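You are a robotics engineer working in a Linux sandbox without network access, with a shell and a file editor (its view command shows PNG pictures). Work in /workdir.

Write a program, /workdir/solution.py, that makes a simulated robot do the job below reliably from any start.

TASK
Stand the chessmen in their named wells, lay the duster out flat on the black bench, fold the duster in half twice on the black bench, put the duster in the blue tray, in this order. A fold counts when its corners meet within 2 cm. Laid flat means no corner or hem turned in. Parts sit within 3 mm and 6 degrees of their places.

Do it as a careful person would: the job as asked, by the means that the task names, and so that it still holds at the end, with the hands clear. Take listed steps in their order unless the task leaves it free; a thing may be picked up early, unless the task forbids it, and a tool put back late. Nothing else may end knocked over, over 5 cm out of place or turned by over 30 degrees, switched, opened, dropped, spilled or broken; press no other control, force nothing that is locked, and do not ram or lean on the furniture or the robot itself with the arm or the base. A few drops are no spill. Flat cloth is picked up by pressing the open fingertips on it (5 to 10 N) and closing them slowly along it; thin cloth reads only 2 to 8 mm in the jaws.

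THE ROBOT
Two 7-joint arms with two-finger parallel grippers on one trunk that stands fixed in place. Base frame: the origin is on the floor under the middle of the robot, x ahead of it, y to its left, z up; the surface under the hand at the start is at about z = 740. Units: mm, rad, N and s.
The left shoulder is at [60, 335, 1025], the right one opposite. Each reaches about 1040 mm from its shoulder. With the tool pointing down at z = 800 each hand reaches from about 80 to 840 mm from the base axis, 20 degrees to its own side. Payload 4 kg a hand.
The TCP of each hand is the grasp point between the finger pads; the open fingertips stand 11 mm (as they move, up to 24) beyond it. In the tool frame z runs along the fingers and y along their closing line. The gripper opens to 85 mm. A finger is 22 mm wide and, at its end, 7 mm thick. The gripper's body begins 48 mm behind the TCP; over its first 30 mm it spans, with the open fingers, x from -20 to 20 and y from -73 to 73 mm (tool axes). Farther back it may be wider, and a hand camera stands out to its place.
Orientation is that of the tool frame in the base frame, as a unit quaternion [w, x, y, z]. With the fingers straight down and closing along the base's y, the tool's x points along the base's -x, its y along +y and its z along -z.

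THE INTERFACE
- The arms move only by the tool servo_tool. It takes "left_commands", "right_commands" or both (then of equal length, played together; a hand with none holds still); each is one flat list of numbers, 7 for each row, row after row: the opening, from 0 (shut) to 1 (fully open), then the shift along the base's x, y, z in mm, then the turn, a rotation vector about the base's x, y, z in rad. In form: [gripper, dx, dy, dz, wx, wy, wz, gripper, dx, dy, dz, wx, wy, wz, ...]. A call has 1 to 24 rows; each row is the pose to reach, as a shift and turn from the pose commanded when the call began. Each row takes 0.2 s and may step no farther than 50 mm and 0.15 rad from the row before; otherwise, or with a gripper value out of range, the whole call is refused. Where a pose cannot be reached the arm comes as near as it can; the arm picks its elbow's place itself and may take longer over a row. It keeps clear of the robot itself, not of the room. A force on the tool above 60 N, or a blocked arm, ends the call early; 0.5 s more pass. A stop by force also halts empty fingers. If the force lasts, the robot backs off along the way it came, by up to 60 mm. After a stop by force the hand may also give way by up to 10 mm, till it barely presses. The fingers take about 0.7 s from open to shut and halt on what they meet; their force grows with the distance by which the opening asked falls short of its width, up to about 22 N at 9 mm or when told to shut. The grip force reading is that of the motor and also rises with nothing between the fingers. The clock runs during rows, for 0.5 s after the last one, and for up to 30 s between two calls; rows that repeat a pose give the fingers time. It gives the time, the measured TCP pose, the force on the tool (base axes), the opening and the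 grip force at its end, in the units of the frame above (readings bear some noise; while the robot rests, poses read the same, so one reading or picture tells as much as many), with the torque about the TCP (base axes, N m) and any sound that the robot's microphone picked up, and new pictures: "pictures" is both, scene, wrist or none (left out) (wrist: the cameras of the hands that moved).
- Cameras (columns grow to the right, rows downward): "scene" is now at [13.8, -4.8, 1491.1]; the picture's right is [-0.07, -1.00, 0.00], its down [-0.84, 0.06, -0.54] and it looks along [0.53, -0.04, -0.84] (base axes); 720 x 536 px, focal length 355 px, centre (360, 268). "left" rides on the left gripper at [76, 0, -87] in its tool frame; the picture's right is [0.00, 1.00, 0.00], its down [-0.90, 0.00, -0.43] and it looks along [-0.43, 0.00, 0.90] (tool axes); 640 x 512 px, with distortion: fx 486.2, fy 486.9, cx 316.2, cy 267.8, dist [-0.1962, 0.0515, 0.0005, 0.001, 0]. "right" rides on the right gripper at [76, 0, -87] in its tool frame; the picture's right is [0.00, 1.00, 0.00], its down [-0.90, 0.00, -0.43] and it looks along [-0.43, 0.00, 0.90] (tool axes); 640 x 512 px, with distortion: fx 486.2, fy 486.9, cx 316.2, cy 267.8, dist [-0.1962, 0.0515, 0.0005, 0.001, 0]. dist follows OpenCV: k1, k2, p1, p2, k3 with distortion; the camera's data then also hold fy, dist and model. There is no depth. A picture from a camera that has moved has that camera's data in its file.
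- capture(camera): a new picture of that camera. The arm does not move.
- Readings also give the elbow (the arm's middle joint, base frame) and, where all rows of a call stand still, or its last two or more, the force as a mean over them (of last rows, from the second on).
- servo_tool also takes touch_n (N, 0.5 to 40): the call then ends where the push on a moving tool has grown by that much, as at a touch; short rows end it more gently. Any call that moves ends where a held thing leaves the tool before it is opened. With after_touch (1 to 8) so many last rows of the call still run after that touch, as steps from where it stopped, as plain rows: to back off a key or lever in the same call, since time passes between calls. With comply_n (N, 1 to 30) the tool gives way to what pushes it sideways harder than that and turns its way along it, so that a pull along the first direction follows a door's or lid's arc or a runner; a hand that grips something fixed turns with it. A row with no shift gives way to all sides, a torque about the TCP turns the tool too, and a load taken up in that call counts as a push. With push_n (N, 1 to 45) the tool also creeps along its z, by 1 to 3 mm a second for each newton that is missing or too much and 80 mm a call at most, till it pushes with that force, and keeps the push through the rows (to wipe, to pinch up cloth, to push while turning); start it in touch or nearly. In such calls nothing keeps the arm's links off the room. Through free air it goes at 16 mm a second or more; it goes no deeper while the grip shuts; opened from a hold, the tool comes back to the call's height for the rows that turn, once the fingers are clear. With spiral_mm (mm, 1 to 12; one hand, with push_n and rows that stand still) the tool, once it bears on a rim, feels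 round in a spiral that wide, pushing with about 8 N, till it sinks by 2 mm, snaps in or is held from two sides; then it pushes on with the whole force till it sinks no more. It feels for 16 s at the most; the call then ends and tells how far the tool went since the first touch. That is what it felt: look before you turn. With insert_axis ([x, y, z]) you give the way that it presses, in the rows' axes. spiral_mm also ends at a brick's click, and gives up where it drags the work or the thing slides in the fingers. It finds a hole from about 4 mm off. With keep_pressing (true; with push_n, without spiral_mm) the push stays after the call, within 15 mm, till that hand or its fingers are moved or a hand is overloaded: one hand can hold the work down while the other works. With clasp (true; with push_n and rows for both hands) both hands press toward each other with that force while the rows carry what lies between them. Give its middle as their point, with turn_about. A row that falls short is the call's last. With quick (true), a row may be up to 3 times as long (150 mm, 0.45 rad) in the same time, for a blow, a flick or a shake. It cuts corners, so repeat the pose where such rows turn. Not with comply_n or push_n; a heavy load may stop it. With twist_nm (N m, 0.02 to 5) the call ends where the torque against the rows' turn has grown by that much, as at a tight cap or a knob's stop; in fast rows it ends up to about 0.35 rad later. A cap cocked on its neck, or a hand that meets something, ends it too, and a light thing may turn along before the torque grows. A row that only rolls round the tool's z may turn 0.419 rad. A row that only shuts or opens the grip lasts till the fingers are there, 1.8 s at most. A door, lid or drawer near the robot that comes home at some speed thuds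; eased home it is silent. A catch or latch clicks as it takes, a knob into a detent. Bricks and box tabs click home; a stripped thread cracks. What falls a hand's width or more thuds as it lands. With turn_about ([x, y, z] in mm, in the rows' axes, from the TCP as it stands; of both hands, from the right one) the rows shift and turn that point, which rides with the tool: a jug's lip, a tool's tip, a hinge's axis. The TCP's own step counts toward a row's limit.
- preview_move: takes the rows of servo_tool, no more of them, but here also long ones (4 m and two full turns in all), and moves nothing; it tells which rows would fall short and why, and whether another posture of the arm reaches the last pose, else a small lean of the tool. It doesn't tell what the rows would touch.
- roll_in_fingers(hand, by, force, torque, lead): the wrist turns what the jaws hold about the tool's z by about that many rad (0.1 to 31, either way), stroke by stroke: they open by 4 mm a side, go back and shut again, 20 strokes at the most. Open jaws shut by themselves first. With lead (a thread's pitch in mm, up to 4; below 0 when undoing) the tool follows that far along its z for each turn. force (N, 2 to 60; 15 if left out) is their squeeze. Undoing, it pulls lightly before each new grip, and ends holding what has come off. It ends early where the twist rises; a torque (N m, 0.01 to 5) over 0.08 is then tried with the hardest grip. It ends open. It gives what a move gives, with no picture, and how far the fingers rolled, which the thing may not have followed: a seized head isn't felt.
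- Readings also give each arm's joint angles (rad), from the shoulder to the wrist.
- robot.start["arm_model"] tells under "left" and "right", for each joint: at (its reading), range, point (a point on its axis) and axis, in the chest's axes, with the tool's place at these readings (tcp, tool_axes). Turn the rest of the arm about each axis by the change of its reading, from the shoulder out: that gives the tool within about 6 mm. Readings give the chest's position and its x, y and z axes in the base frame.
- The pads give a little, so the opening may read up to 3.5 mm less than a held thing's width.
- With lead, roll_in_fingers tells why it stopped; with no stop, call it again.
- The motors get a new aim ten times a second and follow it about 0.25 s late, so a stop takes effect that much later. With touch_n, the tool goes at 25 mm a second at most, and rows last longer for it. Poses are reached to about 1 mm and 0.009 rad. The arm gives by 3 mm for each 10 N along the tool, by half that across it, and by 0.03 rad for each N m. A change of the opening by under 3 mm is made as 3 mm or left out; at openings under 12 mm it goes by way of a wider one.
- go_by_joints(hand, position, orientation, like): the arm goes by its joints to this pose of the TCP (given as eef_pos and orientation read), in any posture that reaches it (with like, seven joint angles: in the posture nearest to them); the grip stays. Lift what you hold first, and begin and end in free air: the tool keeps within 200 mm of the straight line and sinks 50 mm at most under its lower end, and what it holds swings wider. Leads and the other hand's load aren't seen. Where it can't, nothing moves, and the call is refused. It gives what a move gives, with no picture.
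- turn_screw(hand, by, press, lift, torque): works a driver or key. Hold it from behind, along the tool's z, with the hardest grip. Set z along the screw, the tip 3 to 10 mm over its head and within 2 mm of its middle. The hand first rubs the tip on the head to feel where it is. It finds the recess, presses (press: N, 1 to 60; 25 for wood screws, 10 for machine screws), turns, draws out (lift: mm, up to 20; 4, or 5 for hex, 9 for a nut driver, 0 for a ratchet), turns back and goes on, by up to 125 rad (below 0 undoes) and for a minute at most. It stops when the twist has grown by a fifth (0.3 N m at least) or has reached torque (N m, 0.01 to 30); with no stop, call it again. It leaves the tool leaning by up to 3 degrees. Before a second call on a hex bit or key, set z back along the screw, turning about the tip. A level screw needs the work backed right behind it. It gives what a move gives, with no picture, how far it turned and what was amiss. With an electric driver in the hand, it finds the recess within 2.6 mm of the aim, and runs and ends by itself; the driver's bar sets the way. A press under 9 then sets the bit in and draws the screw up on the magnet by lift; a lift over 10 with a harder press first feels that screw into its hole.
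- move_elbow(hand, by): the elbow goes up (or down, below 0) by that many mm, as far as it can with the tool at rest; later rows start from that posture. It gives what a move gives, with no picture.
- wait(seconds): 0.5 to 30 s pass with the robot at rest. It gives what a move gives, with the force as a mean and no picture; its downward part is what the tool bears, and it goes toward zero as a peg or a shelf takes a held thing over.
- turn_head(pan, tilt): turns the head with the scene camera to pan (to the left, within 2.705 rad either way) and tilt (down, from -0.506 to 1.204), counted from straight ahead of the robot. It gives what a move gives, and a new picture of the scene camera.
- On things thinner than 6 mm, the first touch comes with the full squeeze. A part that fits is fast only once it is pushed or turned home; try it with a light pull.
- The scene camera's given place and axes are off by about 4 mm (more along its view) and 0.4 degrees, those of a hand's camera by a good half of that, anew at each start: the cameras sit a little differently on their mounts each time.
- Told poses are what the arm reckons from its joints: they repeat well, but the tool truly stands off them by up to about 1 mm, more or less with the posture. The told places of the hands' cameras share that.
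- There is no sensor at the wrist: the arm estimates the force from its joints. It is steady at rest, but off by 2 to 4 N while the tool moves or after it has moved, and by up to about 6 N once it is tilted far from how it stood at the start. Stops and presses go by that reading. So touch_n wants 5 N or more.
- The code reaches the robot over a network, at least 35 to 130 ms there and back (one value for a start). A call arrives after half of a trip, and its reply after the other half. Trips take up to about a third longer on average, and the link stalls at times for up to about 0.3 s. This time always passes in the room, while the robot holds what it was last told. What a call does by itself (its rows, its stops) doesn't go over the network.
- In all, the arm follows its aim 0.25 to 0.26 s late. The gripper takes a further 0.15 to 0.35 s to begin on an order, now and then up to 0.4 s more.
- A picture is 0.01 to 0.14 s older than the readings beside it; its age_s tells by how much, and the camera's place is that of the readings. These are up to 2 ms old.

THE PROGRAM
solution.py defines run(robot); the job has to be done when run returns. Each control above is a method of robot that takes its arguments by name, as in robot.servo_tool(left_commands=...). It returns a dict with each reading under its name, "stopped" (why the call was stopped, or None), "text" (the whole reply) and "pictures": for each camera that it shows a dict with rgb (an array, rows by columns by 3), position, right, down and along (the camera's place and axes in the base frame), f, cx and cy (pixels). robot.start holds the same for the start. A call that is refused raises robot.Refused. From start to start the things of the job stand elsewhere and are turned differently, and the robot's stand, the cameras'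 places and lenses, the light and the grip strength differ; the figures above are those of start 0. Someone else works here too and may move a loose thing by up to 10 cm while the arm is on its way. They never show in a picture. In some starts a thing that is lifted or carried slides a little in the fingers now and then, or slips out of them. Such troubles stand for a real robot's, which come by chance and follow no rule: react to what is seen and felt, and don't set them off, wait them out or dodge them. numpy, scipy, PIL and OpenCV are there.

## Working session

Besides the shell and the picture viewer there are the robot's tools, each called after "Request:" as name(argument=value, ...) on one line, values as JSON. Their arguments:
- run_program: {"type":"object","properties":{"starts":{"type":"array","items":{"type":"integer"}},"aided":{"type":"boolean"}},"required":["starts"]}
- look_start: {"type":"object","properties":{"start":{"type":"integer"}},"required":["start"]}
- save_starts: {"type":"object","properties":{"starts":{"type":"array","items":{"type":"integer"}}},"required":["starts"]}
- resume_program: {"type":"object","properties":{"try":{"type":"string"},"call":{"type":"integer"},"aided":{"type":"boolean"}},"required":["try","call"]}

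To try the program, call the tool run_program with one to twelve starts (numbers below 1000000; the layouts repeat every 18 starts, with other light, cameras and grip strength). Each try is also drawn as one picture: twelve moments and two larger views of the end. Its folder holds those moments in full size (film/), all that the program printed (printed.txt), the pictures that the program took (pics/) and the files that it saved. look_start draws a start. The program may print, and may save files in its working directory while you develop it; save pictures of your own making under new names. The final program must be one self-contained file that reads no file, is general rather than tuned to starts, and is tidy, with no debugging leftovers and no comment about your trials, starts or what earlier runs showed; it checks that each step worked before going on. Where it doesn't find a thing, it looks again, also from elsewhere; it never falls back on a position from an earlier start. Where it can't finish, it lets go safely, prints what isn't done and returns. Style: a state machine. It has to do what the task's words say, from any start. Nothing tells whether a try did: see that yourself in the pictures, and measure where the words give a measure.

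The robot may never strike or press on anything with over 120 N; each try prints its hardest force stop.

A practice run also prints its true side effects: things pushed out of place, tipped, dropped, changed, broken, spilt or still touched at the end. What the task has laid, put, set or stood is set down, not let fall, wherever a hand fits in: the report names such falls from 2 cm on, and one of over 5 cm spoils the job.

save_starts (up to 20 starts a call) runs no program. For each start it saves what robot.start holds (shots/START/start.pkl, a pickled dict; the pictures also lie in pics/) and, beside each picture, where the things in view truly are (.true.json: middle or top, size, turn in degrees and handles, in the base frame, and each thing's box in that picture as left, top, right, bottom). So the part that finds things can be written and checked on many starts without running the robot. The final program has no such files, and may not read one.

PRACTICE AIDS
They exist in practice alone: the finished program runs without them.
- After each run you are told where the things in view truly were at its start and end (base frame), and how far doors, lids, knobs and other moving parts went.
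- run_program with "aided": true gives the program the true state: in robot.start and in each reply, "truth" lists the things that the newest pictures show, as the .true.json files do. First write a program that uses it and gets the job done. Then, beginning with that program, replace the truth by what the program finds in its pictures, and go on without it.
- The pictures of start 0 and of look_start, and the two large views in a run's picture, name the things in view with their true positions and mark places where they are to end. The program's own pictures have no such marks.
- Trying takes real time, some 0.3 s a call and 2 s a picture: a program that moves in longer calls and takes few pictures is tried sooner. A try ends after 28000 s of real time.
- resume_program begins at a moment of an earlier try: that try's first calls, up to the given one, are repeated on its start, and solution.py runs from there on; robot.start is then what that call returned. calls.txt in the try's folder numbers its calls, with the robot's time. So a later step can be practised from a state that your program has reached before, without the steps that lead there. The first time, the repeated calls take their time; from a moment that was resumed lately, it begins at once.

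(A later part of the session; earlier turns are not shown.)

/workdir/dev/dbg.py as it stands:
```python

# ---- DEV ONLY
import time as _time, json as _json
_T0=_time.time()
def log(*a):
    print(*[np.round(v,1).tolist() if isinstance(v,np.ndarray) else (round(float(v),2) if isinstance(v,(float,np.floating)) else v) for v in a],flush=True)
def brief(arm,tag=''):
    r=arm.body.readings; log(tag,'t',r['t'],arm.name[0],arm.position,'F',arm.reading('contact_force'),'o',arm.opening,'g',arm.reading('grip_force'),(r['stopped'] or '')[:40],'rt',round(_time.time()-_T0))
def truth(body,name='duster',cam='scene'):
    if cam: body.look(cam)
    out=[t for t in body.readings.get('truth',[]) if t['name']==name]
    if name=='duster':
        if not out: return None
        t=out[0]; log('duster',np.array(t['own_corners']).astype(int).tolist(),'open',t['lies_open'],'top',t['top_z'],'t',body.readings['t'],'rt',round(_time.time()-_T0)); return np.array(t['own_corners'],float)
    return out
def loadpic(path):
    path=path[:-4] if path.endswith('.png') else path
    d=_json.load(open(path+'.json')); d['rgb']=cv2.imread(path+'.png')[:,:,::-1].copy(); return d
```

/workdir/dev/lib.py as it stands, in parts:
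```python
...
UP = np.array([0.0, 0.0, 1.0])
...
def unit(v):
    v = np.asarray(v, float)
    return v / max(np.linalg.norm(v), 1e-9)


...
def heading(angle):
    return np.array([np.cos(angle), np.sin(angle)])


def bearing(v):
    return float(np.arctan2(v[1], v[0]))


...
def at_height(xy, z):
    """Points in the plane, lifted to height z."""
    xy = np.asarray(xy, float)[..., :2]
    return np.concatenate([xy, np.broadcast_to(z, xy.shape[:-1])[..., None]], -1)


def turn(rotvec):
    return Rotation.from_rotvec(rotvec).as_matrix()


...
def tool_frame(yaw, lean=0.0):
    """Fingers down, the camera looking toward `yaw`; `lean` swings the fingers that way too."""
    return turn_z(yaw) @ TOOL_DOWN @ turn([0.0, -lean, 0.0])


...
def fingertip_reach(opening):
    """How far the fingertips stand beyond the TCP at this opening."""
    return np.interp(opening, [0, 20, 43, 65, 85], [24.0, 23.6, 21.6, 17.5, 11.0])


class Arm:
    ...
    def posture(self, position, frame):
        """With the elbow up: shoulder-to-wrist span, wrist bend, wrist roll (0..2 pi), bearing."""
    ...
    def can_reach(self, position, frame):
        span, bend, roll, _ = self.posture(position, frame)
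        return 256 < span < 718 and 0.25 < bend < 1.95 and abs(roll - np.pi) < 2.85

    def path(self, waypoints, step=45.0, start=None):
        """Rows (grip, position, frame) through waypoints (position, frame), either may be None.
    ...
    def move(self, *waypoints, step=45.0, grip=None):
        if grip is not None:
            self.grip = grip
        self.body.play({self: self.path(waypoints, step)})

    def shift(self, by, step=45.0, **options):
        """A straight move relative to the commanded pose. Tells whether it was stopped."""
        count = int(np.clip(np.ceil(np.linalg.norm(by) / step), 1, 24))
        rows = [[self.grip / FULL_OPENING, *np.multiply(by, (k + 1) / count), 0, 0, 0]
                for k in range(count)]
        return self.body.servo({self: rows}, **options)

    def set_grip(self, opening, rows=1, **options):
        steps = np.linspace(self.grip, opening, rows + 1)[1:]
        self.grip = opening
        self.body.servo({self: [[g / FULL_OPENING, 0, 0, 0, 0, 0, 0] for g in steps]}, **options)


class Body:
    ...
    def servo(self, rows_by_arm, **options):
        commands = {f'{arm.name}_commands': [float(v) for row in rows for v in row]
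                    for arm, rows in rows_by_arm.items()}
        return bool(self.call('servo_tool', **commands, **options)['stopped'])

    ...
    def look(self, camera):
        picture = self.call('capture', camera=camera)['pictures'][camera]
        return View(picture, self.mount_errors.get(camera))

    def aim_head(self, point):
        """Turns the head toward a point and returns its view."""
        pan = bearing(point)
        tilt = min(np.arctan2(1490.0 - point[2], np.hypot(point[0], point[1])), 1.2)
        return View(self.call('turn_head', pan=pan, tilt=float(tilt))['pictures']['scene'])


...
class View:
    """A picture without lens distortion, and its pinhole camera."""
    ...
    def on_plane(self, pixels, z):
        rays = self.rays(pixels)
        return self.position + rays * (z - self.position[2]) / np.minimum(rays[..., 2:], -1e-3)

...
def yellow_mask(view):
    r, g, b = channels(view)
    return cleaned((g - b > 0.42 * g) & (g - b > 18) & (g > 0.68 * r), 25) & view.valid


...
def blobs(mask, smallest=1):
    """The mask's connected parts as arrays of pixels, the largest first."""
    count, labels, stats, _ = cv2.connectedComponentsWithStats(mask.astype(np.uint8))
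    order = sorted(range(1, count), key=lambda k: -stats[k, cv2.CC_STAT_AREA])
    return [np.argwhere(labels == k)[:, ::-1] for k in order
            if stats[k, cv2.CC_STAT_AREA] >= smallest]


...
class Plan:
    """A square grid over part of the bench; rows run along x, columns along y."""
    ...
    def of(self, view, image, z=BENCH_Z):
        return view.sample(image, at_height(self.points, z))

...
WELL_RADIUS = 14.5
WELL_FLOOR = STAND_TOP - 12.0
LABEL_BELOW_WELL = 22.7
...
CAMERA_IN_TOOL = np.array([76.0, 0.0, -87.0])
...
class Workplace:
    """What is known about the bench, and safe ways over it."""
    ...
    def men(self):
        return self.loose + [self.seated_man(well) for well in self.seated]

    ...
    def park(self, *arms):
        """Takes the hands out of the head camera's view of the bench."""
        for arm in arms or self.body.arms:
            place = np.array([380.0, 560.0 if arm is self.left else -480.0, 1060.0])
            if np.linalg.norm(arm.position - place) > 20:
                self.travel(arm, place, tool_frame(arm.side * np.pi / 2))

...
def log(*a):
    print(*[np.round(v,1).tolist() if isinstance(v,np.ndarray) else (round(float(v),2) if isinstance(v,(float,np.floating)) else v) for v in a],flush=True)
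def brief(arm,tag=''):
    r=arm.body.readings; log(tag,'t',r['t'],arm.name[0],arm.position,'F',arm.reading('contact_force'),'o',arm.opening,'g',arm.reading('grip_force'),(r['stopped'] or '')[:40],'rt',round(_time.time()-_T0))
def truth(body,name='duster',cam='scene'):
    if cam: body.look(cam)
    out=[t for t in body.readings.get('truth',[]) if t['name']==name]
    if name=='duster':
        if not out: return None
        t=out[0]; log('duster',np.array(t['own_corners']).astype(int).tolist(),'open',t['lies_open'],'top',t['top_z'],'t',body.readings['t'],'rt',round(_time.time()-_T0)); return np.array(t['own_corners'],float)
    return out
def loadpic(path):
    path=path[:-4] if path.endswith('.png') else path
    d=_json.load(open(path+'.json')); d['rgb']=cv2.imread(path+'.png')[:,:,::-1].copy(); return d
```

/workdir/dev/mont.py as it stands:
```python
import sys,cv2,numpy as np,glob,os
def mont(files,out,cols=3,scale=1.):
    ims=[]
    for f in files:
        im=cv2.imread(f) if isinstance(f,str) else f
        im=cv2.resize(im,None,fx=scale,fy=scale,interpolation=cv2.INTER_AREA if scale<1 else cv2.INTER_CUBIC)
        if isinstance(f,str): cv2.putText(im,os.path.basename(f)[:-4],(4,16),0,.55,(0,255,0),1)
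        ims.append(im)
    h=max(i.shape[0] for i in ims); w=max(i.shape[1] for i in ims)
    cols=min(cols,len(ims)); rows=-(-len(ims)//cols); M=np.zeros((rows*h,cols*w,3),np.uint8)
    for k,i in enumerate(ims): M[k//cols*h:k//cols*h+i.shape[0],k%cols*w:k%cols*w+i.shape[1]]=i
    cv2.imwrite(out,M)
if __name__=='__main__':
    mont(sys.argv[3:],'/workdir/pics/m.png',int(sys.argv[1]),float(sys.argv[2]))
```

View /workdir/runs/010_start7/film.png

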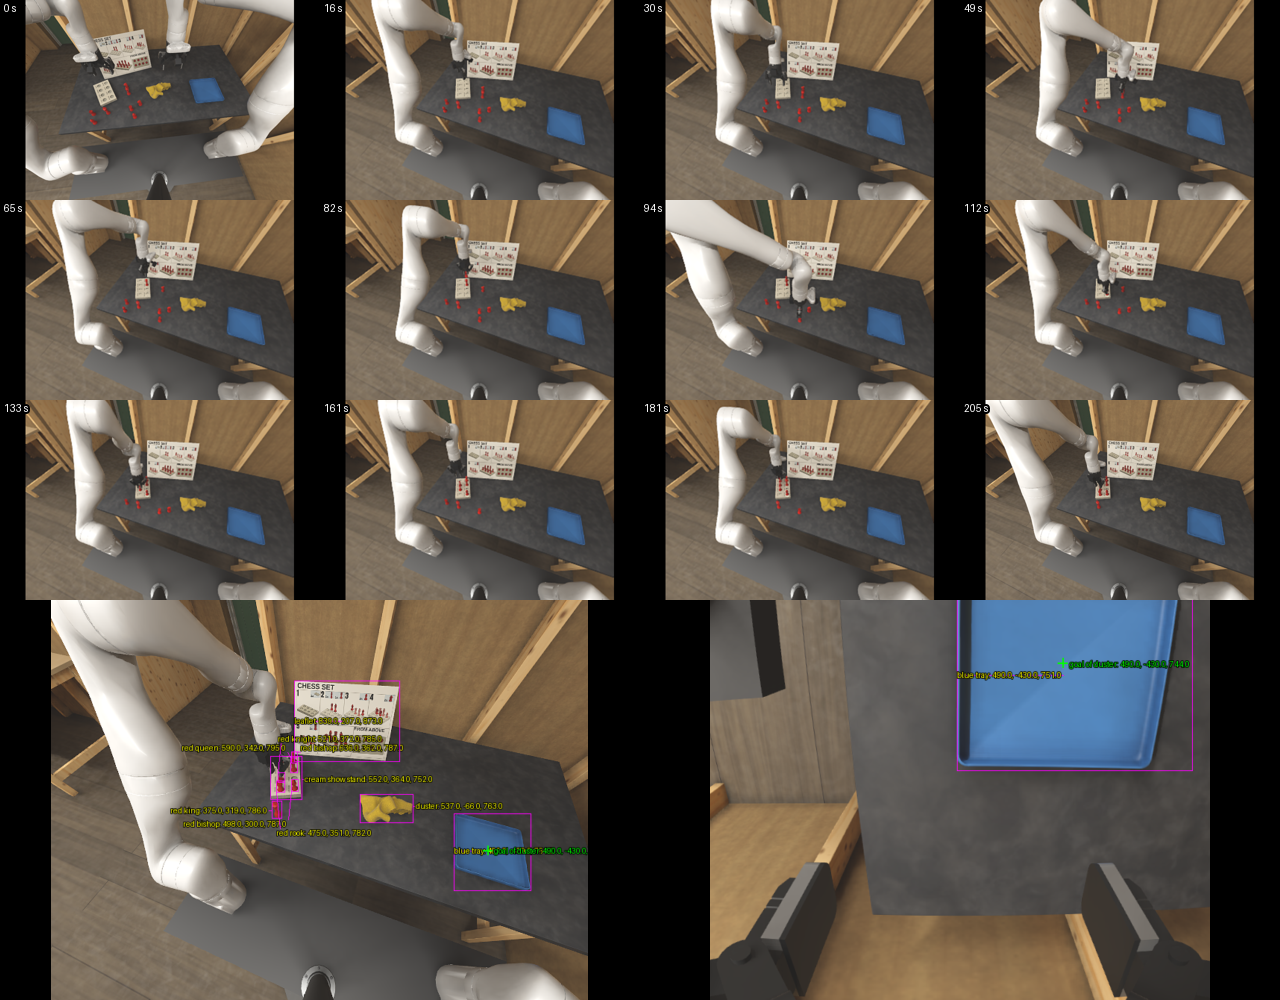

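```bash
cd /workdir && ls runs; ls runs/008*/pics | head -80; cat runs/008*/printed.txt | head -60; cat dev/xlib.py
```

```text
002_start13
003_start0
004_start0
005_start2
006_start2
007_start2
008_start10
008_start2
008_start7
008_start9
009_start2
010_start2
010_start7
runs/008_start10/pics:
000_left.json
000_left.png
000_right.json
000_right.png
000_scene.json
000_scene.png
004_scene.json
004_scene.png

runs/008_start2/pics:
000_left.json
000_left.png
000_right.json
000_right.png
000_scene.json
000_scene.png
004_scene.json
004_scene.png

runs/008_start7/pics:
000_left.json
000_left.png
000_right.json
000_right.png
000_scene.json
000_scene.png
002_scene.json
002_scene.png
010_scene.json
010_scene.png
015_scene.json
015_scene.png
024_scene.json
024_scene.png
029_scene.json
029_scene.png
041_scene.json
041_scene.png
046_scene.json
046_scene.png

runs/008_start9/pics:
000_left.json
000_left.png
000_right.json
000_right.png
000_scene.json
000_scene.png
004_scene.json
004_scene.png
duster [[672, 88, 743], [597, 54, 741], [575, 158, 761], [673, 214, 741]] open 0.2 top 811.0 t 8.0 rt 7
pressed t 14.0 r [591.4, 151.0, 769.3] F [-0.2, 0.0, 2.8] o 40.1 g 0.7  rt 16
shut t 17.7 r [591.4, 151.3, 768.5] F [-0.3, 1.6, 6.6] o 2.1 g 25.9  rt 32
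Traceback (most recent call last):
  File "solution.py", line 333, in run
    R.move((at_height(C[k][:2],950),None)); brief(R,'up')
    ~~~~~~^^^^^^^^^^^^^^^^^^^^^^^^^^^^^^^^
  File "solution.py", line 162, in move
    self.body.play({self: self.path(waypoints, step)})
    ~~~~~~~~~~~~~~^^^^^^^^^^^^^^^^^^^^^^^^^^^^^^^^^^^^
  File "solution.py", line 218, in play
    raise Setback(f'the {arm.name} hand did not arrive: {why}')
<run_path>.Setback: the right hand did not arrive: out of reach
duster [[603, 106, 741], [564, 43, 741], [525, 126, 773], [602, 208, 741]] open 0.22 top 798.0 t 8.1 rt 7
pressed t 15.0 r [542.0, 125.3, 765.4] F [1.1, -0.9, -0.1] o 40.0 g 0.1  rt 18
shut t 23.4 r [542.9, 126.7, 766.3] F [0.3, 1.0, 5.9] o 7.6 g 4.6  rt 48
Traceback (most recent call last):
  File "solution.py", line 333, in run
    R.move((at_height(C[k][:2],950),None)); brief(R,'up')
    ~~~~~~^^^^^^^^^^^^^^^^^^^^^^^^^^^^^^^^
  File "solution.py", line 162, in move
    self.body.play({self: self.path(waypoints, step)})
    ~~~~~~~~~~~~~~^^^^^^^^^^^^^^^^^^^^^^^^^^^^^^^^^^^^
  File "solution.py", line 218, in play
    raise Setback(f'the {arm.name} hand did not arrive: {why}')
<run_path>.Setback: the right hand did not arrive: stopped in row 4 (right hand): the held thing left the tool; the commanded pose is now the measured one
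duster [[577, -82, 747], [545, -154, 741], [491, -85, 741], [558, 34, 741]] open 0.19 top 809.0 t 3.0 rt 4
pressed t 7.9 r [508.0, -80.7, 766.3] F [0.6, 0.5, -0.3] o 39.4 g 0.2  rt 13
shut t 16.5 r [508.6, -79.5, 766.1] F [-0.6, 1.7, 5.7] o 6.1 g 4.6  rt 44
up t 18.3 r [489.6, -86.6, 945.4] F [-0.4, 0.2, 1.5] o 2.7 g 21.0  rt 53
duster [[541, -129, 907], [579, -147, 988], [529, -195, 1011], [508, -95, 946]] open 0.12 top 1128.0 t 20.9 rt 64
duster [[450, -118, 745], [387, -125, 749], [332, -149, 746], [365, -84, 741]] open 0.24 top 779.0 t 29.8 rt 91
pressed t 36.5 r [431.9, -117.3, 765.9] F [0.6, 0.9, 0.8] o 40.5 g 0.1  rt 97
shut t 43.5 r [432.7, -116.6, 765.1] F [1.3, 1.6, 6.3] o 3.1 g 2.3  rt 110
up t 45.1 r [449.4, -118.6, 947.6] F [0.8, 0.7, -0.3] o 2.0 g 21.0  rt 117
duster [[520, -189, 1104], [578, -139, 838], [481, -86, 830], [518, -215, 864]] open 0.14 top 1104.0 t 48.1 rt 127
duster [[246, -131, 756], [476, -270, 741], [477, -25, 741], [440, -187, 741]] open 0.49 top 780.0 t 57.4 rt 145
pressed t 66.9 r [468.8, -42.0, 766.2] F [0.9, 0.5, 1.4] o 40.1 g 0.0  rt 151
shut t 70.1 r [470.0, -42.3, 765.8] F [0.8, -0.3, 5.4] o 0.0 g 16.8  rt 156
up t 71.8 r [474.9, -25.4, 946.9] F [0.4, -0.5, -0.9] o 0.0 g 16.7  rt 158
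duster [[240, -137, 754], [477, -268, 741], [459, -9, 741], [441, -185, 741]] open 0.49 top 774.0 t 78.4 rt 163
duster [[237, -133, 754], [478, -268, 741], [459, -9, 741], [441, -185, 741]] open 0.51 top 775.0 t 87.7 rt 171
duster [[657, 11, 741], [589, -54, 741], [529, 66, 741], [620, 142, 741]] open 0.22 top 802.0 t 8.0 rt 6
pressed t 13.5 r [546.9, 60.5, 767.1] F [-1.2, -1.2, 0.8] o 40.0 g 0.0  rt 14
shut t 21.2 r [546.8, 60.3, 765.8] F [-0.3, -0.9, 5.9] o 0.0 g 15.3  rt 35
Traceback (most recent call last):
  File "solution.py", line 333, in run
    R.move((at_height(C[k][:2],950),None)); brief(R,'up')
import numpy as np, cv2, time, pickle, json
from scipy.spatial.transform import Rotation as Rot
DOWN=np.diag([-1.,1.,-1.])
def Rz(a): return Rot.from_rotvec([0,0,a]).as_matrix()
def ori(yaw,tilt=0.,roll=0.):
    # tilt>0: fingers swing toward tool -x (away from the camera side)
    return Rz(yaw)@DOWN@Rot.from_rotvec([0,-tilt,0]).as_matrix()@Rot.from_rotvec([roll,0,0]).as_matrix()
def qmat(q): return Rot.from_quat([q[1],q[2],q[3],q[0]]).as_matrix()
def mquat(R):
    q=Rot.from_matrix(R).as_quat(); return [q[3],q[0],q[1],q[2]]
class X:
    def __init__(s,robot):
        s.r=robot; s.last=robot.start; s.g={h:min(1,robot.start[h+'_opening']/85.) for h in('left','right')}; s.n=0
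    def pos(s,h): return np.array(s.last[h+'_eef_pos'],float)
    def rot(s,h): return qmat(s.last[h+'_orientation'])
    def say(s,tag=''):
        l=s.last
        print(tag,'t',l['t'],'stop',l.get('stopped'),*[f"| {h[0]} {l[h+'_eef_pos']} F{l[h+'_contact_force']} o{l[h+'_opening']} g{l[h+'_grip_force']} q{l[h+'_joint angles']}" for h in('left','right')])
    def play(s,paths,**kw):
        n=max(len(v) for v in paths.values())
        paths={h:v+[v[-1]]*(n-len(v)) for h,v in paths.items()}
        base={h:(s.pos(h),s.rot(h)) for h in paths}
        for i in range(0,n,20):
            a={}
            for h,v in paths.items():
                p0,R0=base[h]; rows=[]
                for g,p,R in v[i:i+20]:
                    rows+=[float(g),*map(float,p-p0),*map(float,Rot.from_matrix(R@R0.T).as_rotvec())]
                a[h+'_commands']=rows; base[h]=(p,R); s.g[h]=g
            s.last=s.r.servo_tool(**a,**kw)
            if s.last['stopped']: print('STOP',s.last['stopped']); break
        return s.last
    def line(s,h,way,step=40,turn=.12):
        p0,R0,g=s.pos(h),s.rot(h),s.g[h]; out=[]
        for w in way:
            p1=p0 if w[0] is None else np.array(w[0],float); R1=R0 if len(w)<2 or w[1] is None else w[1]
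            if len(w)>2 and w[2] is not None: g=w[2]
            rv=Rot.from_matrix(R1@R0.T).as_rotvec()
            n=int(max(1,np.ceil(np.linalg.norm(p1-p0)/step),np.ceil(np.linalg.norm(rv)/turn)))
            out+=[(g,p0+(p1-p0)*k/n,Rot.from_rotvec(rv*k/n).as_matrix()@R0) for k in range(1,n+1)]
            p0,R0=p1,R1
        return out
    def go(s,h,*way,step=40,**kw): return s.play({h:s.line(h,way,step)},**kw)
    def go2(s,l,r,step=40,**kw): return s.play({'left':s.line('left',l,step),'right':s.line('right',r,step)},**kw)
    def snap(s,c):
        r=s.r.capture(camera=c); return r
def loadpic(path):
    path=path[:-4] if path.endswith('.png') else path
    d=json.load(open(path+'.json'))
    for k in('position','right','down','along','dist'):
        if k in d: d[k]=np.array(d[k],float)
    d['rgb']=cv2.imread(path+'.png')[:,:,::-1].copy(); return d
def proj(c,P):
    d=np.asarray(P,float)-c['position']; z=d@c['along']; x=d@c['right']/z; y=d@c['down']/z
    if 'dist' in c:
        k1,k2,p1,p2,k3=c['dist']; r=x*x+y*y; s=1+r*(k1+r*(k2+r*k3))
        x,y=x*s+2*p1*x*y+p2*(r+2*x*x),y*s+p1*(r+2*y*y)+2*p2*x*y
    return np.stack([c['f']*x+c['cx'],c.get('fy',c['f'])*y+c['cy']],-1)
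def sample(c,P):
    uv=proj(c,P).astype(np.float32); return cv2.remap(c['rgb'],uv[...,0],uv[...,1],cv2.INTER_CUBIC)
def duster(x,cam='scene'):
    r=x.snap(cam)
    for t in r['truth']:
        if t['name']=='duster':
            print('duster',t['own_corners'],'open',t['lies_open'],'top',t['top_z'],'ctr',t['centre']); return np.array(t['own_corners'],float)
def brief(x,h,tag=''):
    l=x.last; print(tag,'t',l['t'],l['stopped'] or '',h[0],l[h+'_eef_pos'],'F',l[h+'_contact_force'],'o',l[h+'_opening'],'g',l[h+'_grip_force'],'rt',round(time.time()-T0))
T0=time.time()
```

```bash
cd /workdir && python3 - <<'E'
import sys; sys.path.insert(0,'dev')
from lib import *
import glob
ims=[]
for f in sorted(glob.glob('runs/008_start7/pics/*scene.png'))[1:]:
    v=View(loadpic(f)); m=yellow_mask(v); b=blobs(m)[0]; c=b.mean(0).astype(int)
    im=cv2.copyMakeBorder(v.rgb,200,200,200,200,cv2.BORDER_CONSTANT)[c[1]+200-80:c[1]+200+80,c[0]+200-80:c[0]+200+80]
    ims.append(cv2.resize(im,(400,400),interpolation=cv2.INTER_CUBIC))
while len(ims)%4: ims.append(ims[0]*0)
cv2.imwrite('pics/m.png',np.vstack([np.hstack(ims[i:i+4]) for i in range(0,len(ims),4)])[:,:,::-1])
E
ls runs/007_start2/pics runs/006_start2/pics runs/004_start0/pics | grep png | tr '\n' ' '
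```

```text
000_left.png 000_right.png 000_scene.png 005_left.png 009_left.png 014_left.png 017_left.png 022_left.png 026_left.png 030_left.png 035_left.png 037_left.png 040_left.png 043_right.png 049_scene.png 051_scene.png 053_left.png 054_scene.png 000_left.png 000_right.png 000_scene.png 009_right.png 011_right.png 014_right.png 016_right.png 020_right.png 021_left.png 023_left.png 025_left.png 027_left.png 030_left.png 032_left.png 000_left.png 000_right.png 000_scene.png 009_right.png 011_right.png 014_right.png 016_right.png 
```

View /workdir/pics/m.png

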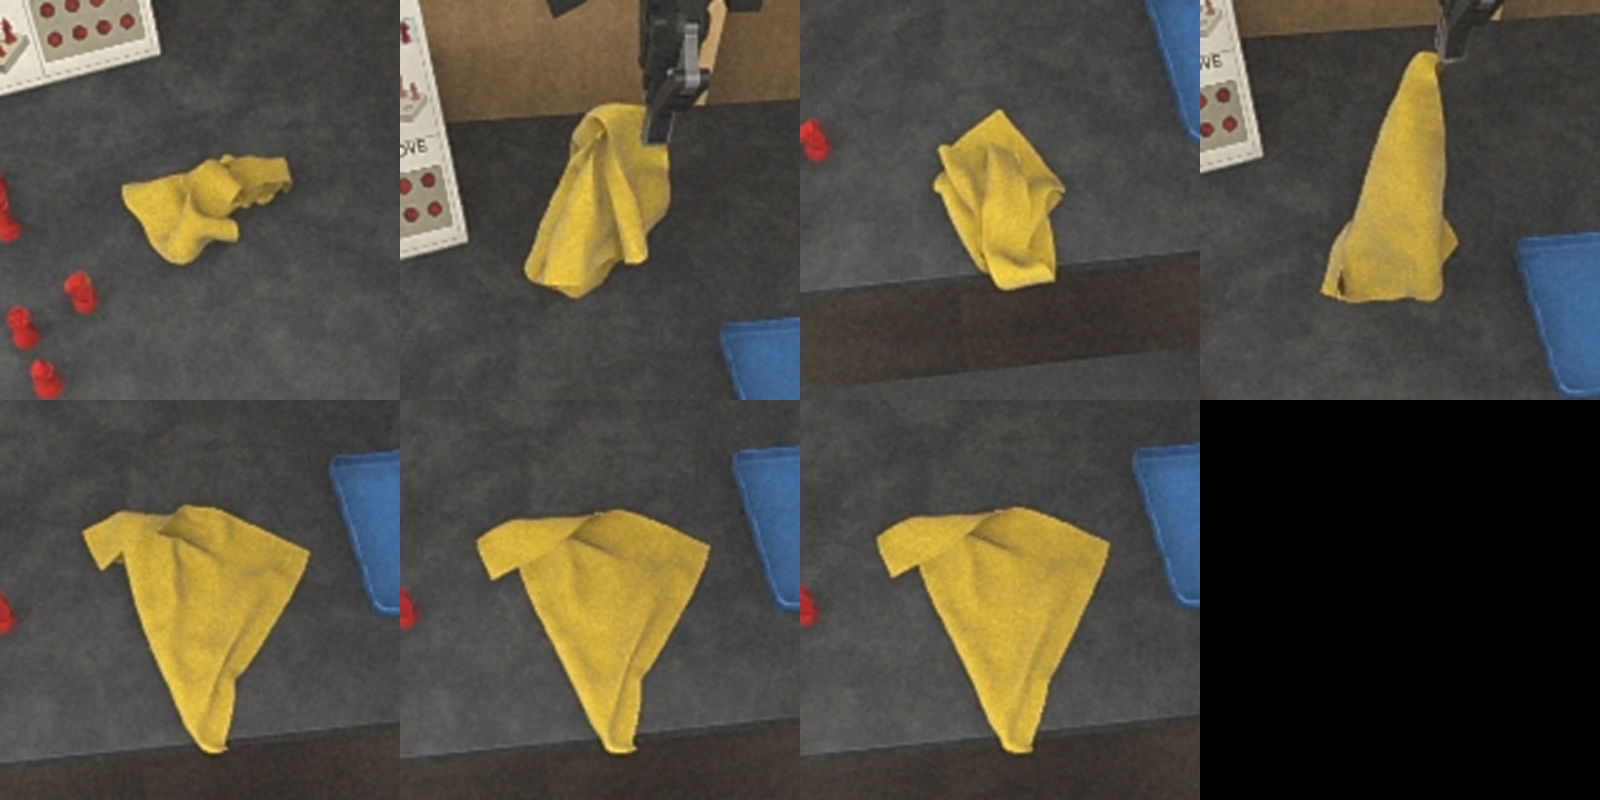

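```bash
cd /workdir && python3 dev/mont.py 3 0.8 runs/004_start0/pics/009_right.png runs/004_start0/pics/011_right.png runs/004_start0/pics/014_right.png runs/004_start0/pics/016_right.png runs/007_start2/pics/043_right.png runs/007_start2/pics/053_left.png
```

```text
[ WARN:0@0.013] global loadsave.cpp:275 findDecoder imread_('runs/004_start0/pics/009_right.png'): can't open/read file: check file path/integrity
Traceback (most recent call last):
  File "/workdir/dev/mont.py", line 14, in <module>
    mont(sys.argv[3:],'/workdir/pics/m.png',int(sys.argv[1]),float(sys.argv[2]))
    ~~~~^^^^^^^^^^^^^^^^^^^^^^^^^^^^^^^^^^^^^^^^^^^^^^^^^^^^^^^^^^^^^^^^^^^^^^^^
  File "/workdir/dev/mont.py", line 6, in mont
    im=cv2.resize(im,None,fx=scale,fy=scale,interpolation=cv2.INTER_AREA if scale<1 else cv2.INTER_CUBIC)
cv2.error: OpenCV(4.12.0) /io/opencv/modules/imgproc/src/resize.cpp:4208: error: (-215:Assertion failed) !ssize.empty() in function 'resize'
```

View /workdir/pics/m.png

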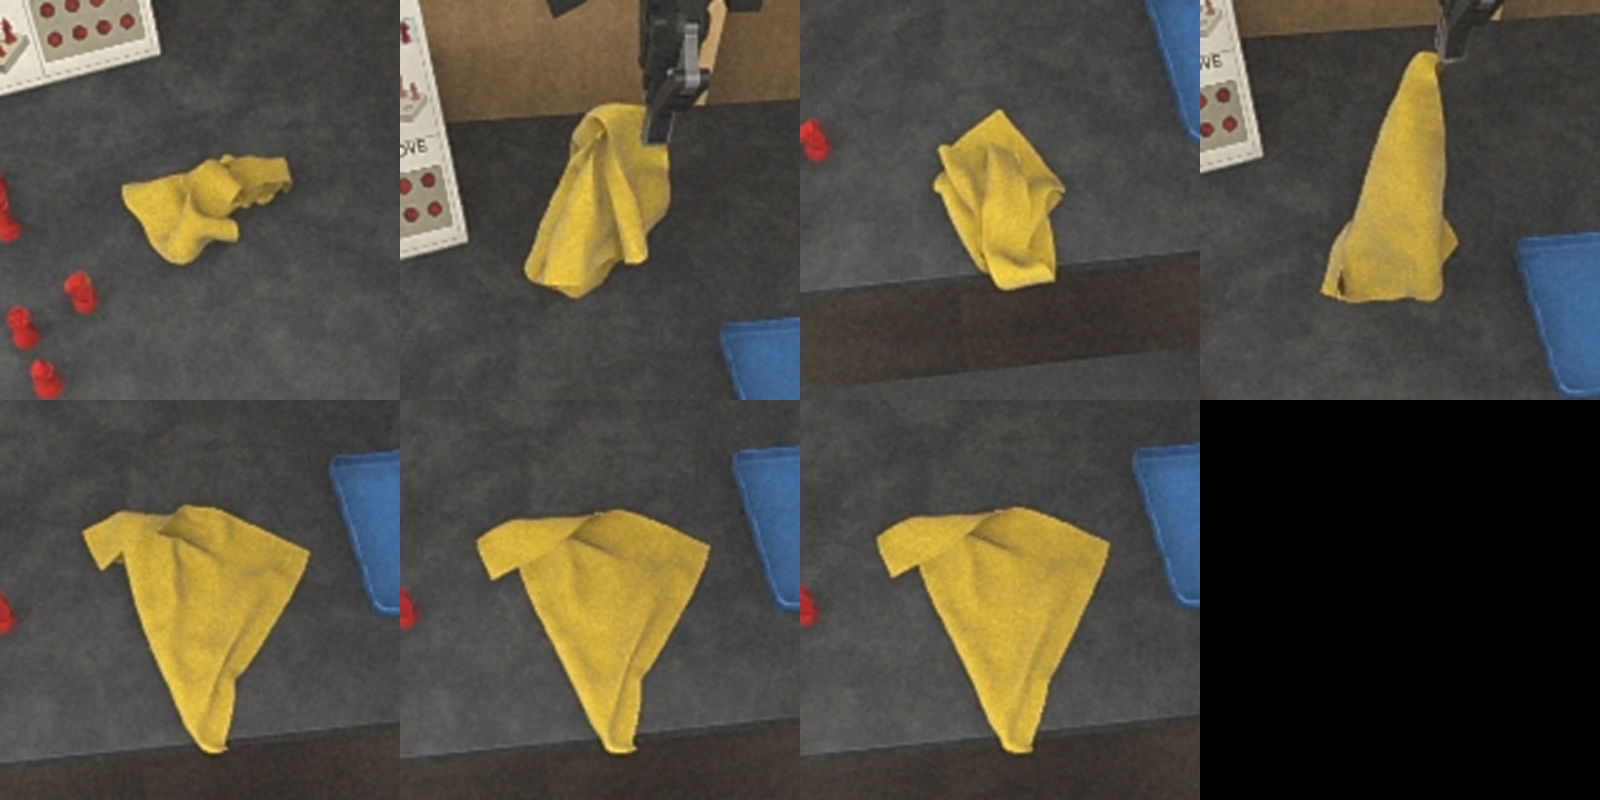

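```bash
cd /workdir && ls runs/006_start2/pics/*right.png runs/005_start2/pics/*right.png runs/004_start0/pics/*right.png; python3 dev/mont.py 3 0.8 $(ls runs/004_start0/pics/*right.png | tail -n +2 | head -3) $(ls runs/006_start2/pics/*right.png | tail -n +2| head -3)
```

```text
runs/004_start0/pics/000_right.png
runs/004_start0/pics/043_right.png
runs/005_start2/pics/000_right.png
runs/005_start2/pics/004_right.png
runs/005_start2/pics/010_right.png
runs/005_start2/pics/012_right.png
runs/006_start2/pics/000_right.png
runs/006_start2/pics/009_right.png
runs/006_start2/pics/011_right.png
runs/006_start2/pics/014_right.png
runs/006_start2/pics/016_right.png
runs/006_start2/pics/020_right.png
```

View /workdir/pics/m.png

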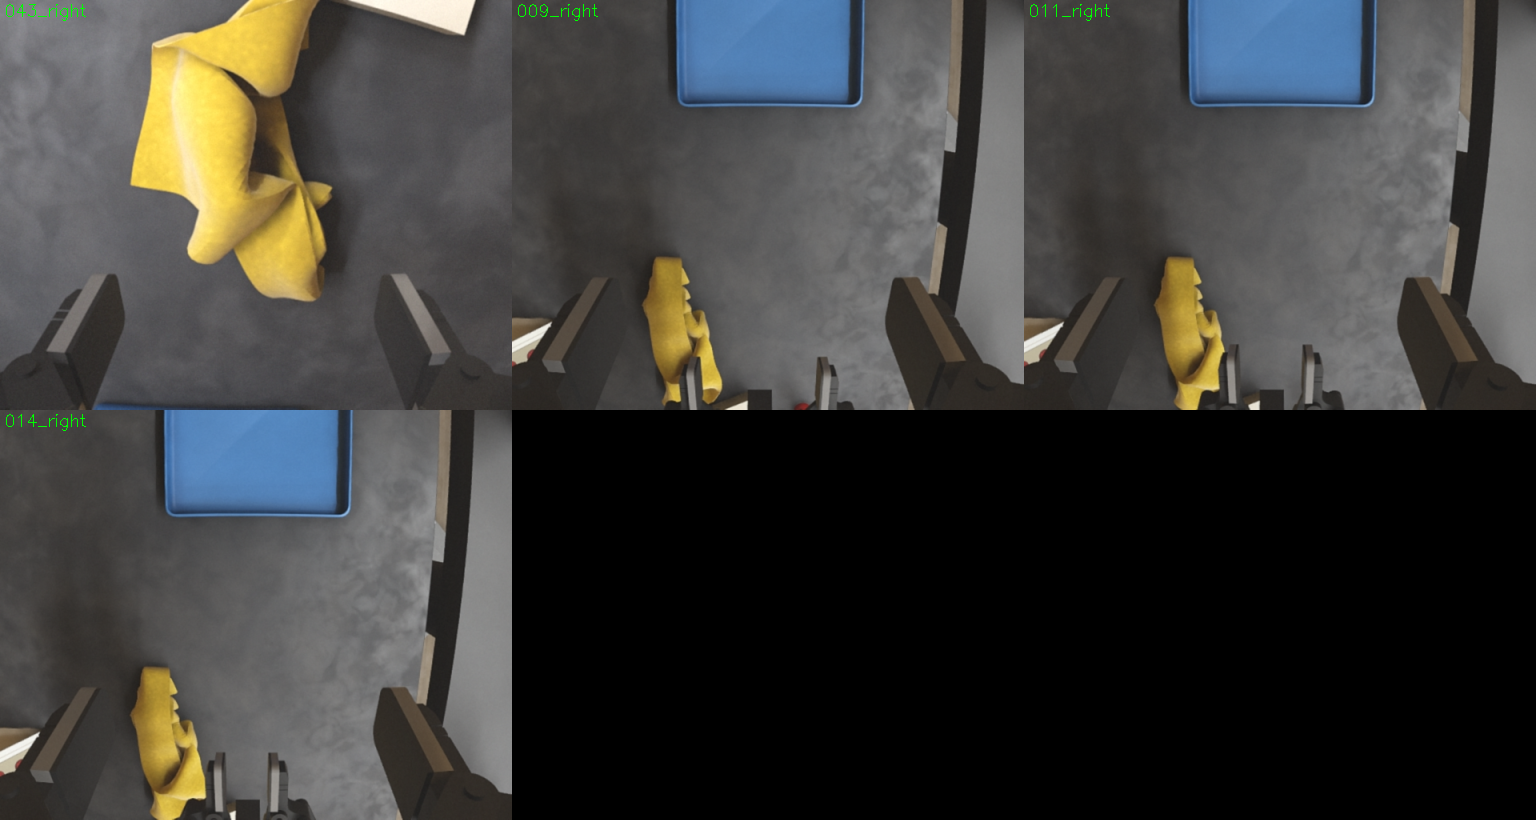

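```bash
cd /workdir && cat > dev/layouts.py <<'E'
import json,glob,numpy as np,cv2
ims=[]
for s in range(18):
    T={}; men=[]
    for f in glob.glob(f'shots/{s}/pics/*.true.json'):
        for t in json.load(open(f))['things']:
            if t['name'].startswith('red'): men.append(t)
            else: T[t['name']]=t
    im=np.full((250,400,3),255,np.uint8)
    P=lambda p:(int(200-p[1]/4),int(270-p[0]/4))
    def rect(c,sz,yaw,col):
        a=np.radians(yaw);R=np.array([[np.cos(a),-np.sin(a)],[np.sin(a),np.cos(a)]])
        pts=[P(np.array(c[:2])+R@(np.array(q)*np.array(sz[:2])/2)) for q in((1,1),(1,-1),(-1,-1),(-1,1))]
        cv2.fillPoly(im,[np.array(pts)],col)
    tr=T['blue tray']['centre']
    rect((tr[0]+170,tr[1]+360),(780,1380),0,(120,120,120))
    rect(tr,(220,220),0,(255,100,0))
    for n,col in(('leaflet',(255,255,255)),('cream show stand',(180,230,240))):
        t=T[n]; rect(t['centre'],t['size'],t['yaw'],col)
    cv2.fillPoly(im,[np.array([P(c) for c in T['duster']['corners']])],(0,220,255))
    for t in men: cv2.circle(im,P(t['centre']),3,(0,0,255),-1)
    for y in(335,-335): cv2.circle(im,P((60,y)),5,(0,0,0),-1)
    cv2.rectangle(im,P((330,140)),P((610,-140)),(0,255,0),1)
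    cv2.putText(im,str(s),(3,15),0,.6,(0,0,0),2); ims.append(im)
ims+= [ims[0]*0]*2
cv2.imwrite('pics/m.png',np.vstack([np.hstack(ims[i:i+4]) for i in range(0,20,4)]))
E
python3 dev/layouts.py
```

```text
Traceback (most recent call last):
  File "/workdir/dev/layouts.py", line 15, in <module>
    tr=T['blue tray']['centre']
       ~^^^^^^^^^^^^^
KeyError: 'blue tray'
```

View /workdir/pics/m.png

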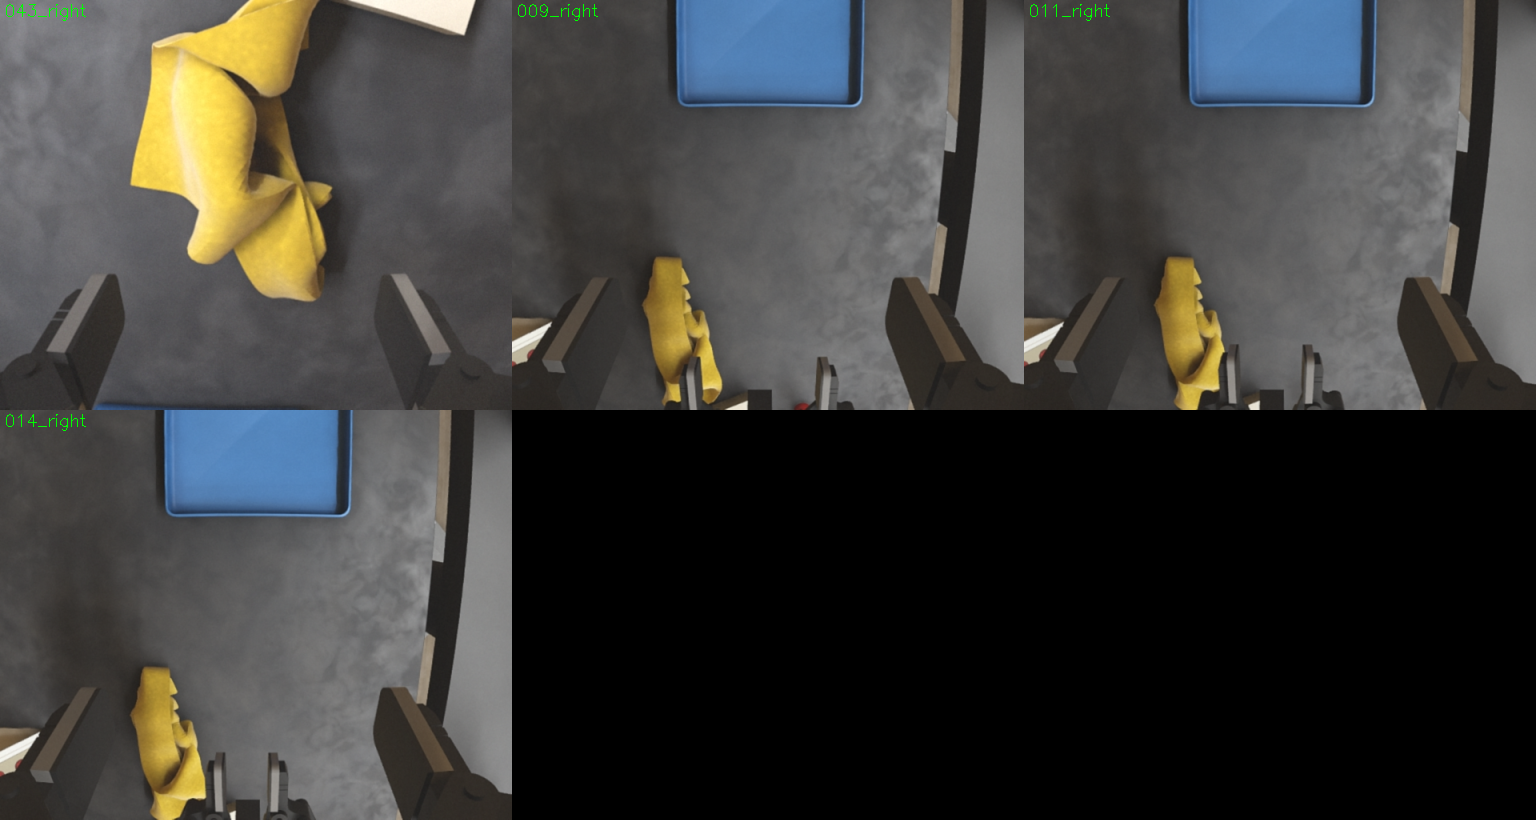

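```bash
cd /workdir && sed -i "s/tr=T\['blue tray'\]\['centre'\]/tr=T['blue tray']['centre'] if 'blue tray' in T else T['tray']['top'] if 'tray' in T else (0,-900)/" dev/layouts.py && sed -i "s/t=T\[n\]; rect/t=T.get(n); t and rect/" dev/layouts.py && python3 dev/layouts.py && echo ok
```

```text
ok
```

View /workdir/pics/m.png

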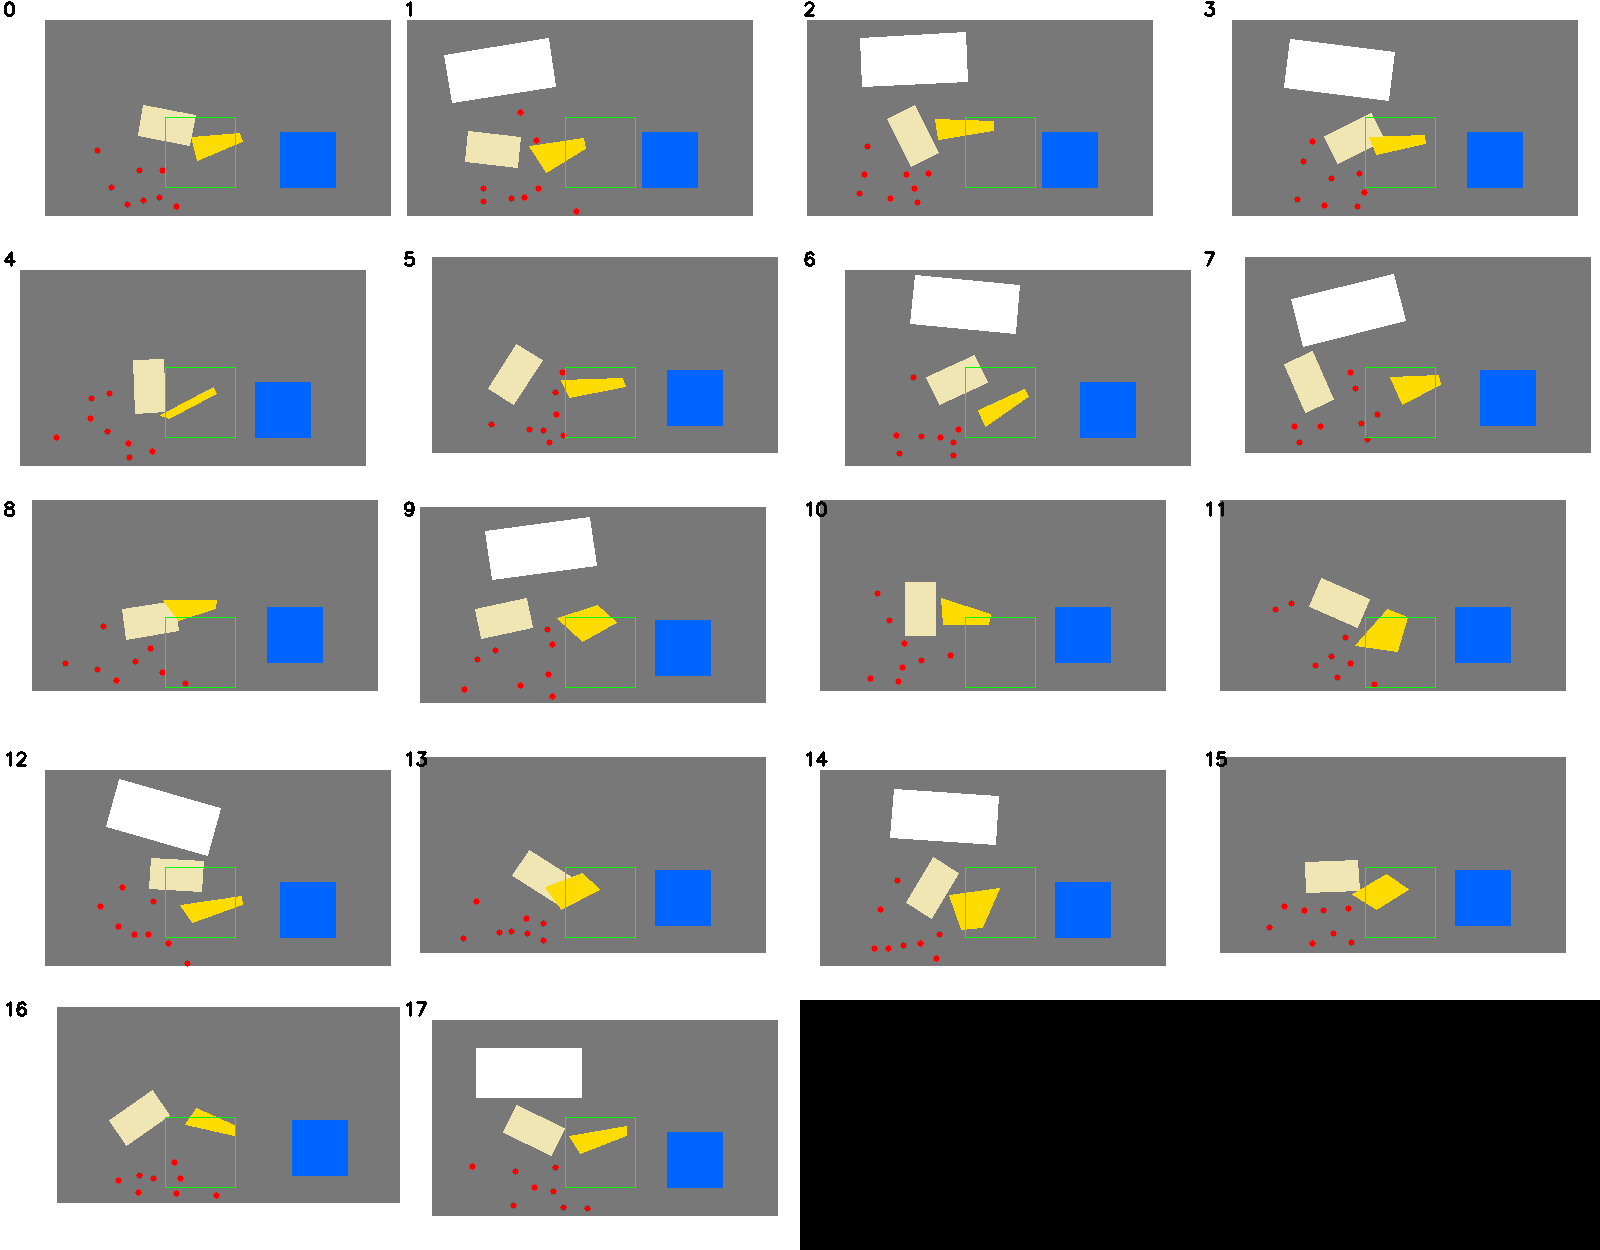

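```bash
cd /workdir && sed -i 's/^WELL_FLOOR = STAND_TOP - 12.0/WELL_FLOOR = STAND_TOP - 8.0/' src/f_stand.py && cp dev/e.py dev/e_chess.py && cat > dev/cl.py <<'E'

# ---- cloth experiments
PLAN=Plan((150,-560),(950,480),1.0)
def easy_frame(arm,pos,yaw):
    out=unit(np.asarray(pos)[:2]-arm.shoulder[:2])
    for a in np.radians(np.arange(0,80,5)):
        for sg in (1,-1):
            f=turn(sg*a*np.cross(-UP,at_height(out,0)))@tool_frame(yaw)
            if arm.can_reach(pos,f): return f
    return tool_frame(yaw)
def scan(b,c,arm=None):
    arm=arm or b.right; masks=[]
    for dy in (-110,70):
        tgt=at_height(c,740); eye=tgt+np.array([-130,dy,420.]); yaw=bearing(tgt-eye)+ (0)
        yaw=np.pi/2 if dy<0 else np.pi*0.75
        eye=tgt+np.array([*(-heading(yaw)*130),420.])
        f=tool_frame(yaw,-0.12); arm.move((eye-f@CAMERA_IN_TOOL,f),grip=85)
        v=b.look(arm.name); masks.append(PLAN.of(v,yellow_mask(v),741)>0.5)
    return masks[0]&masks[1]
def head_c(b):
    v=b.aim_head((500,-50,740)); px=blobs(yellow_mask(v))[0]; return v.on_plane(px,755)[:,:2].mean(0)
def exposure(mask,c):
    d=PLAN.points-c[:2]; r=np.linalg.norm(d,axis=2); disc=r<30
    m=mask&disc
    return m.sum()/disc.sum(), (unit(d[m].mean(0)) if m.any() else np.array([1.,0]))
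def best_yaw(arm,pos,yaw):
    c=[(abs(arm.posture(pos,tool_frame(y))[2]-np.pi),y) for y in (yaw,yaw+np.pi) if arm.can_reach(pos,tool_frame(y))]
    return min(c)[1] if c else None
def pinch(arm,xy,yaw,opening=40,force=7,rows=8,tag=''):
    f=tool_frame(yaw); z=740+fingertip_reach(opening)
    arm.move((at_height(xy,z+90),f),grip=opening); arm.move((at_height(xy,z+5),f),step=25)
    arm.shift((0,0,0),push_n=force); brief(arm,tag+' pressed')
    arm.set_grip(0,rows,push_n=force); brief(arm,tag+' shut')
    arm.body.servo({arm:[[0]*7]*3}); brief(arm,tag+' wait')
    arm.shift(25*UP,step=12); brief(arm,tag+' up')
    return arm.opening>0.7
def shake(b,arms,d=(0,0,60),n=3):
    rows=[]
    for k in range(n): rows+=[[0,*d,0,0,0],[0,*(-np.array(d)),0,0,0]]
    rows+=[[0]*7]*3
    b.servo({a:rows for a in arms},quick=True)
E
cat > dev/e.py <<'E'
def run(robot):
    job=Workplace(robot); b=job.body; L,R=b.arms
    job.park(); c=head_c(b); C=truth(b)
    variant=int(abs(robot.start['right_eef_pos'][0])*10)%2
    for it in range(2):
        mask=scan(b,c); C=truth(b,cam='right')
        opts=[]
        for k in range(4):
            e,bis=exposure(mask,C[k]); log(k,C[k],e,bis); 
            if C[k][2]<748: opts.append((abs(e-.25),k,bis))
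        _,k,bis=min(opts,key=lambda o:o[0])
        if variant==0: xy=C[k][:2]+28*bis; yaw=bearing(bis)+np.pi/2; op=40
        else: xy=C[k][:2]+24*bis; yaw=bearing(bis); op=30
        yaw=best_yaw(R,at_height(xy,765),yaw); log('variant',variant,'corner',k,xy,yaw)
        if yaw is None: return
        ok=pinch(R,xy,yaw,op); b.look('right')
        if not ok: variant=1-variant; R.move((R.position+150*UP,None)); continue
        y0=-60
        p=np.array([*(xy+[0,-40]),950.]); R.move((p,easy_frame(R,p,yaw)))
        p=np.array([620,y0,1180.]); R.move((p,easy_frame(R,p,yaw))); brief(R,'hang'); truth(b)
        shake(b,[R]); brief(R,'shaken'); truth(b)
        p=np.array([760,y0,1150.]); R.move((p,easy_frame(R,p,yaw)))
        way=[np.array(q,float) for q in ((620,y0,1030),(450,y0,860),(330,y0,790),(320,y0,772))]
        R.move(*[(q,easy_frame(R,q,yaw)) for q in way],step=25)
        R.set_grip(40); R.move((R.position+200*UP,None)); job.park(R); c=head_c(b); truth(b)
        variant=1-variant
    scan(b,c)
E
cat > dev/build.sh <<'E'
#!/bin/bash
# build.sh [experiment.py ...] : concatenates the sources into solution.py
cd /workdir
cat src/*.py dev/dbg.py > dev/lib.py
if [ -n "$1" ]; then cat dev/lib.py "$@" > solution.py; else cat src/*.py > solution.py; fi
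python3 -m py_compile solution.py
E
dev/build.sh dev/cl.py dev/e.py
```

```text
(no output)
```

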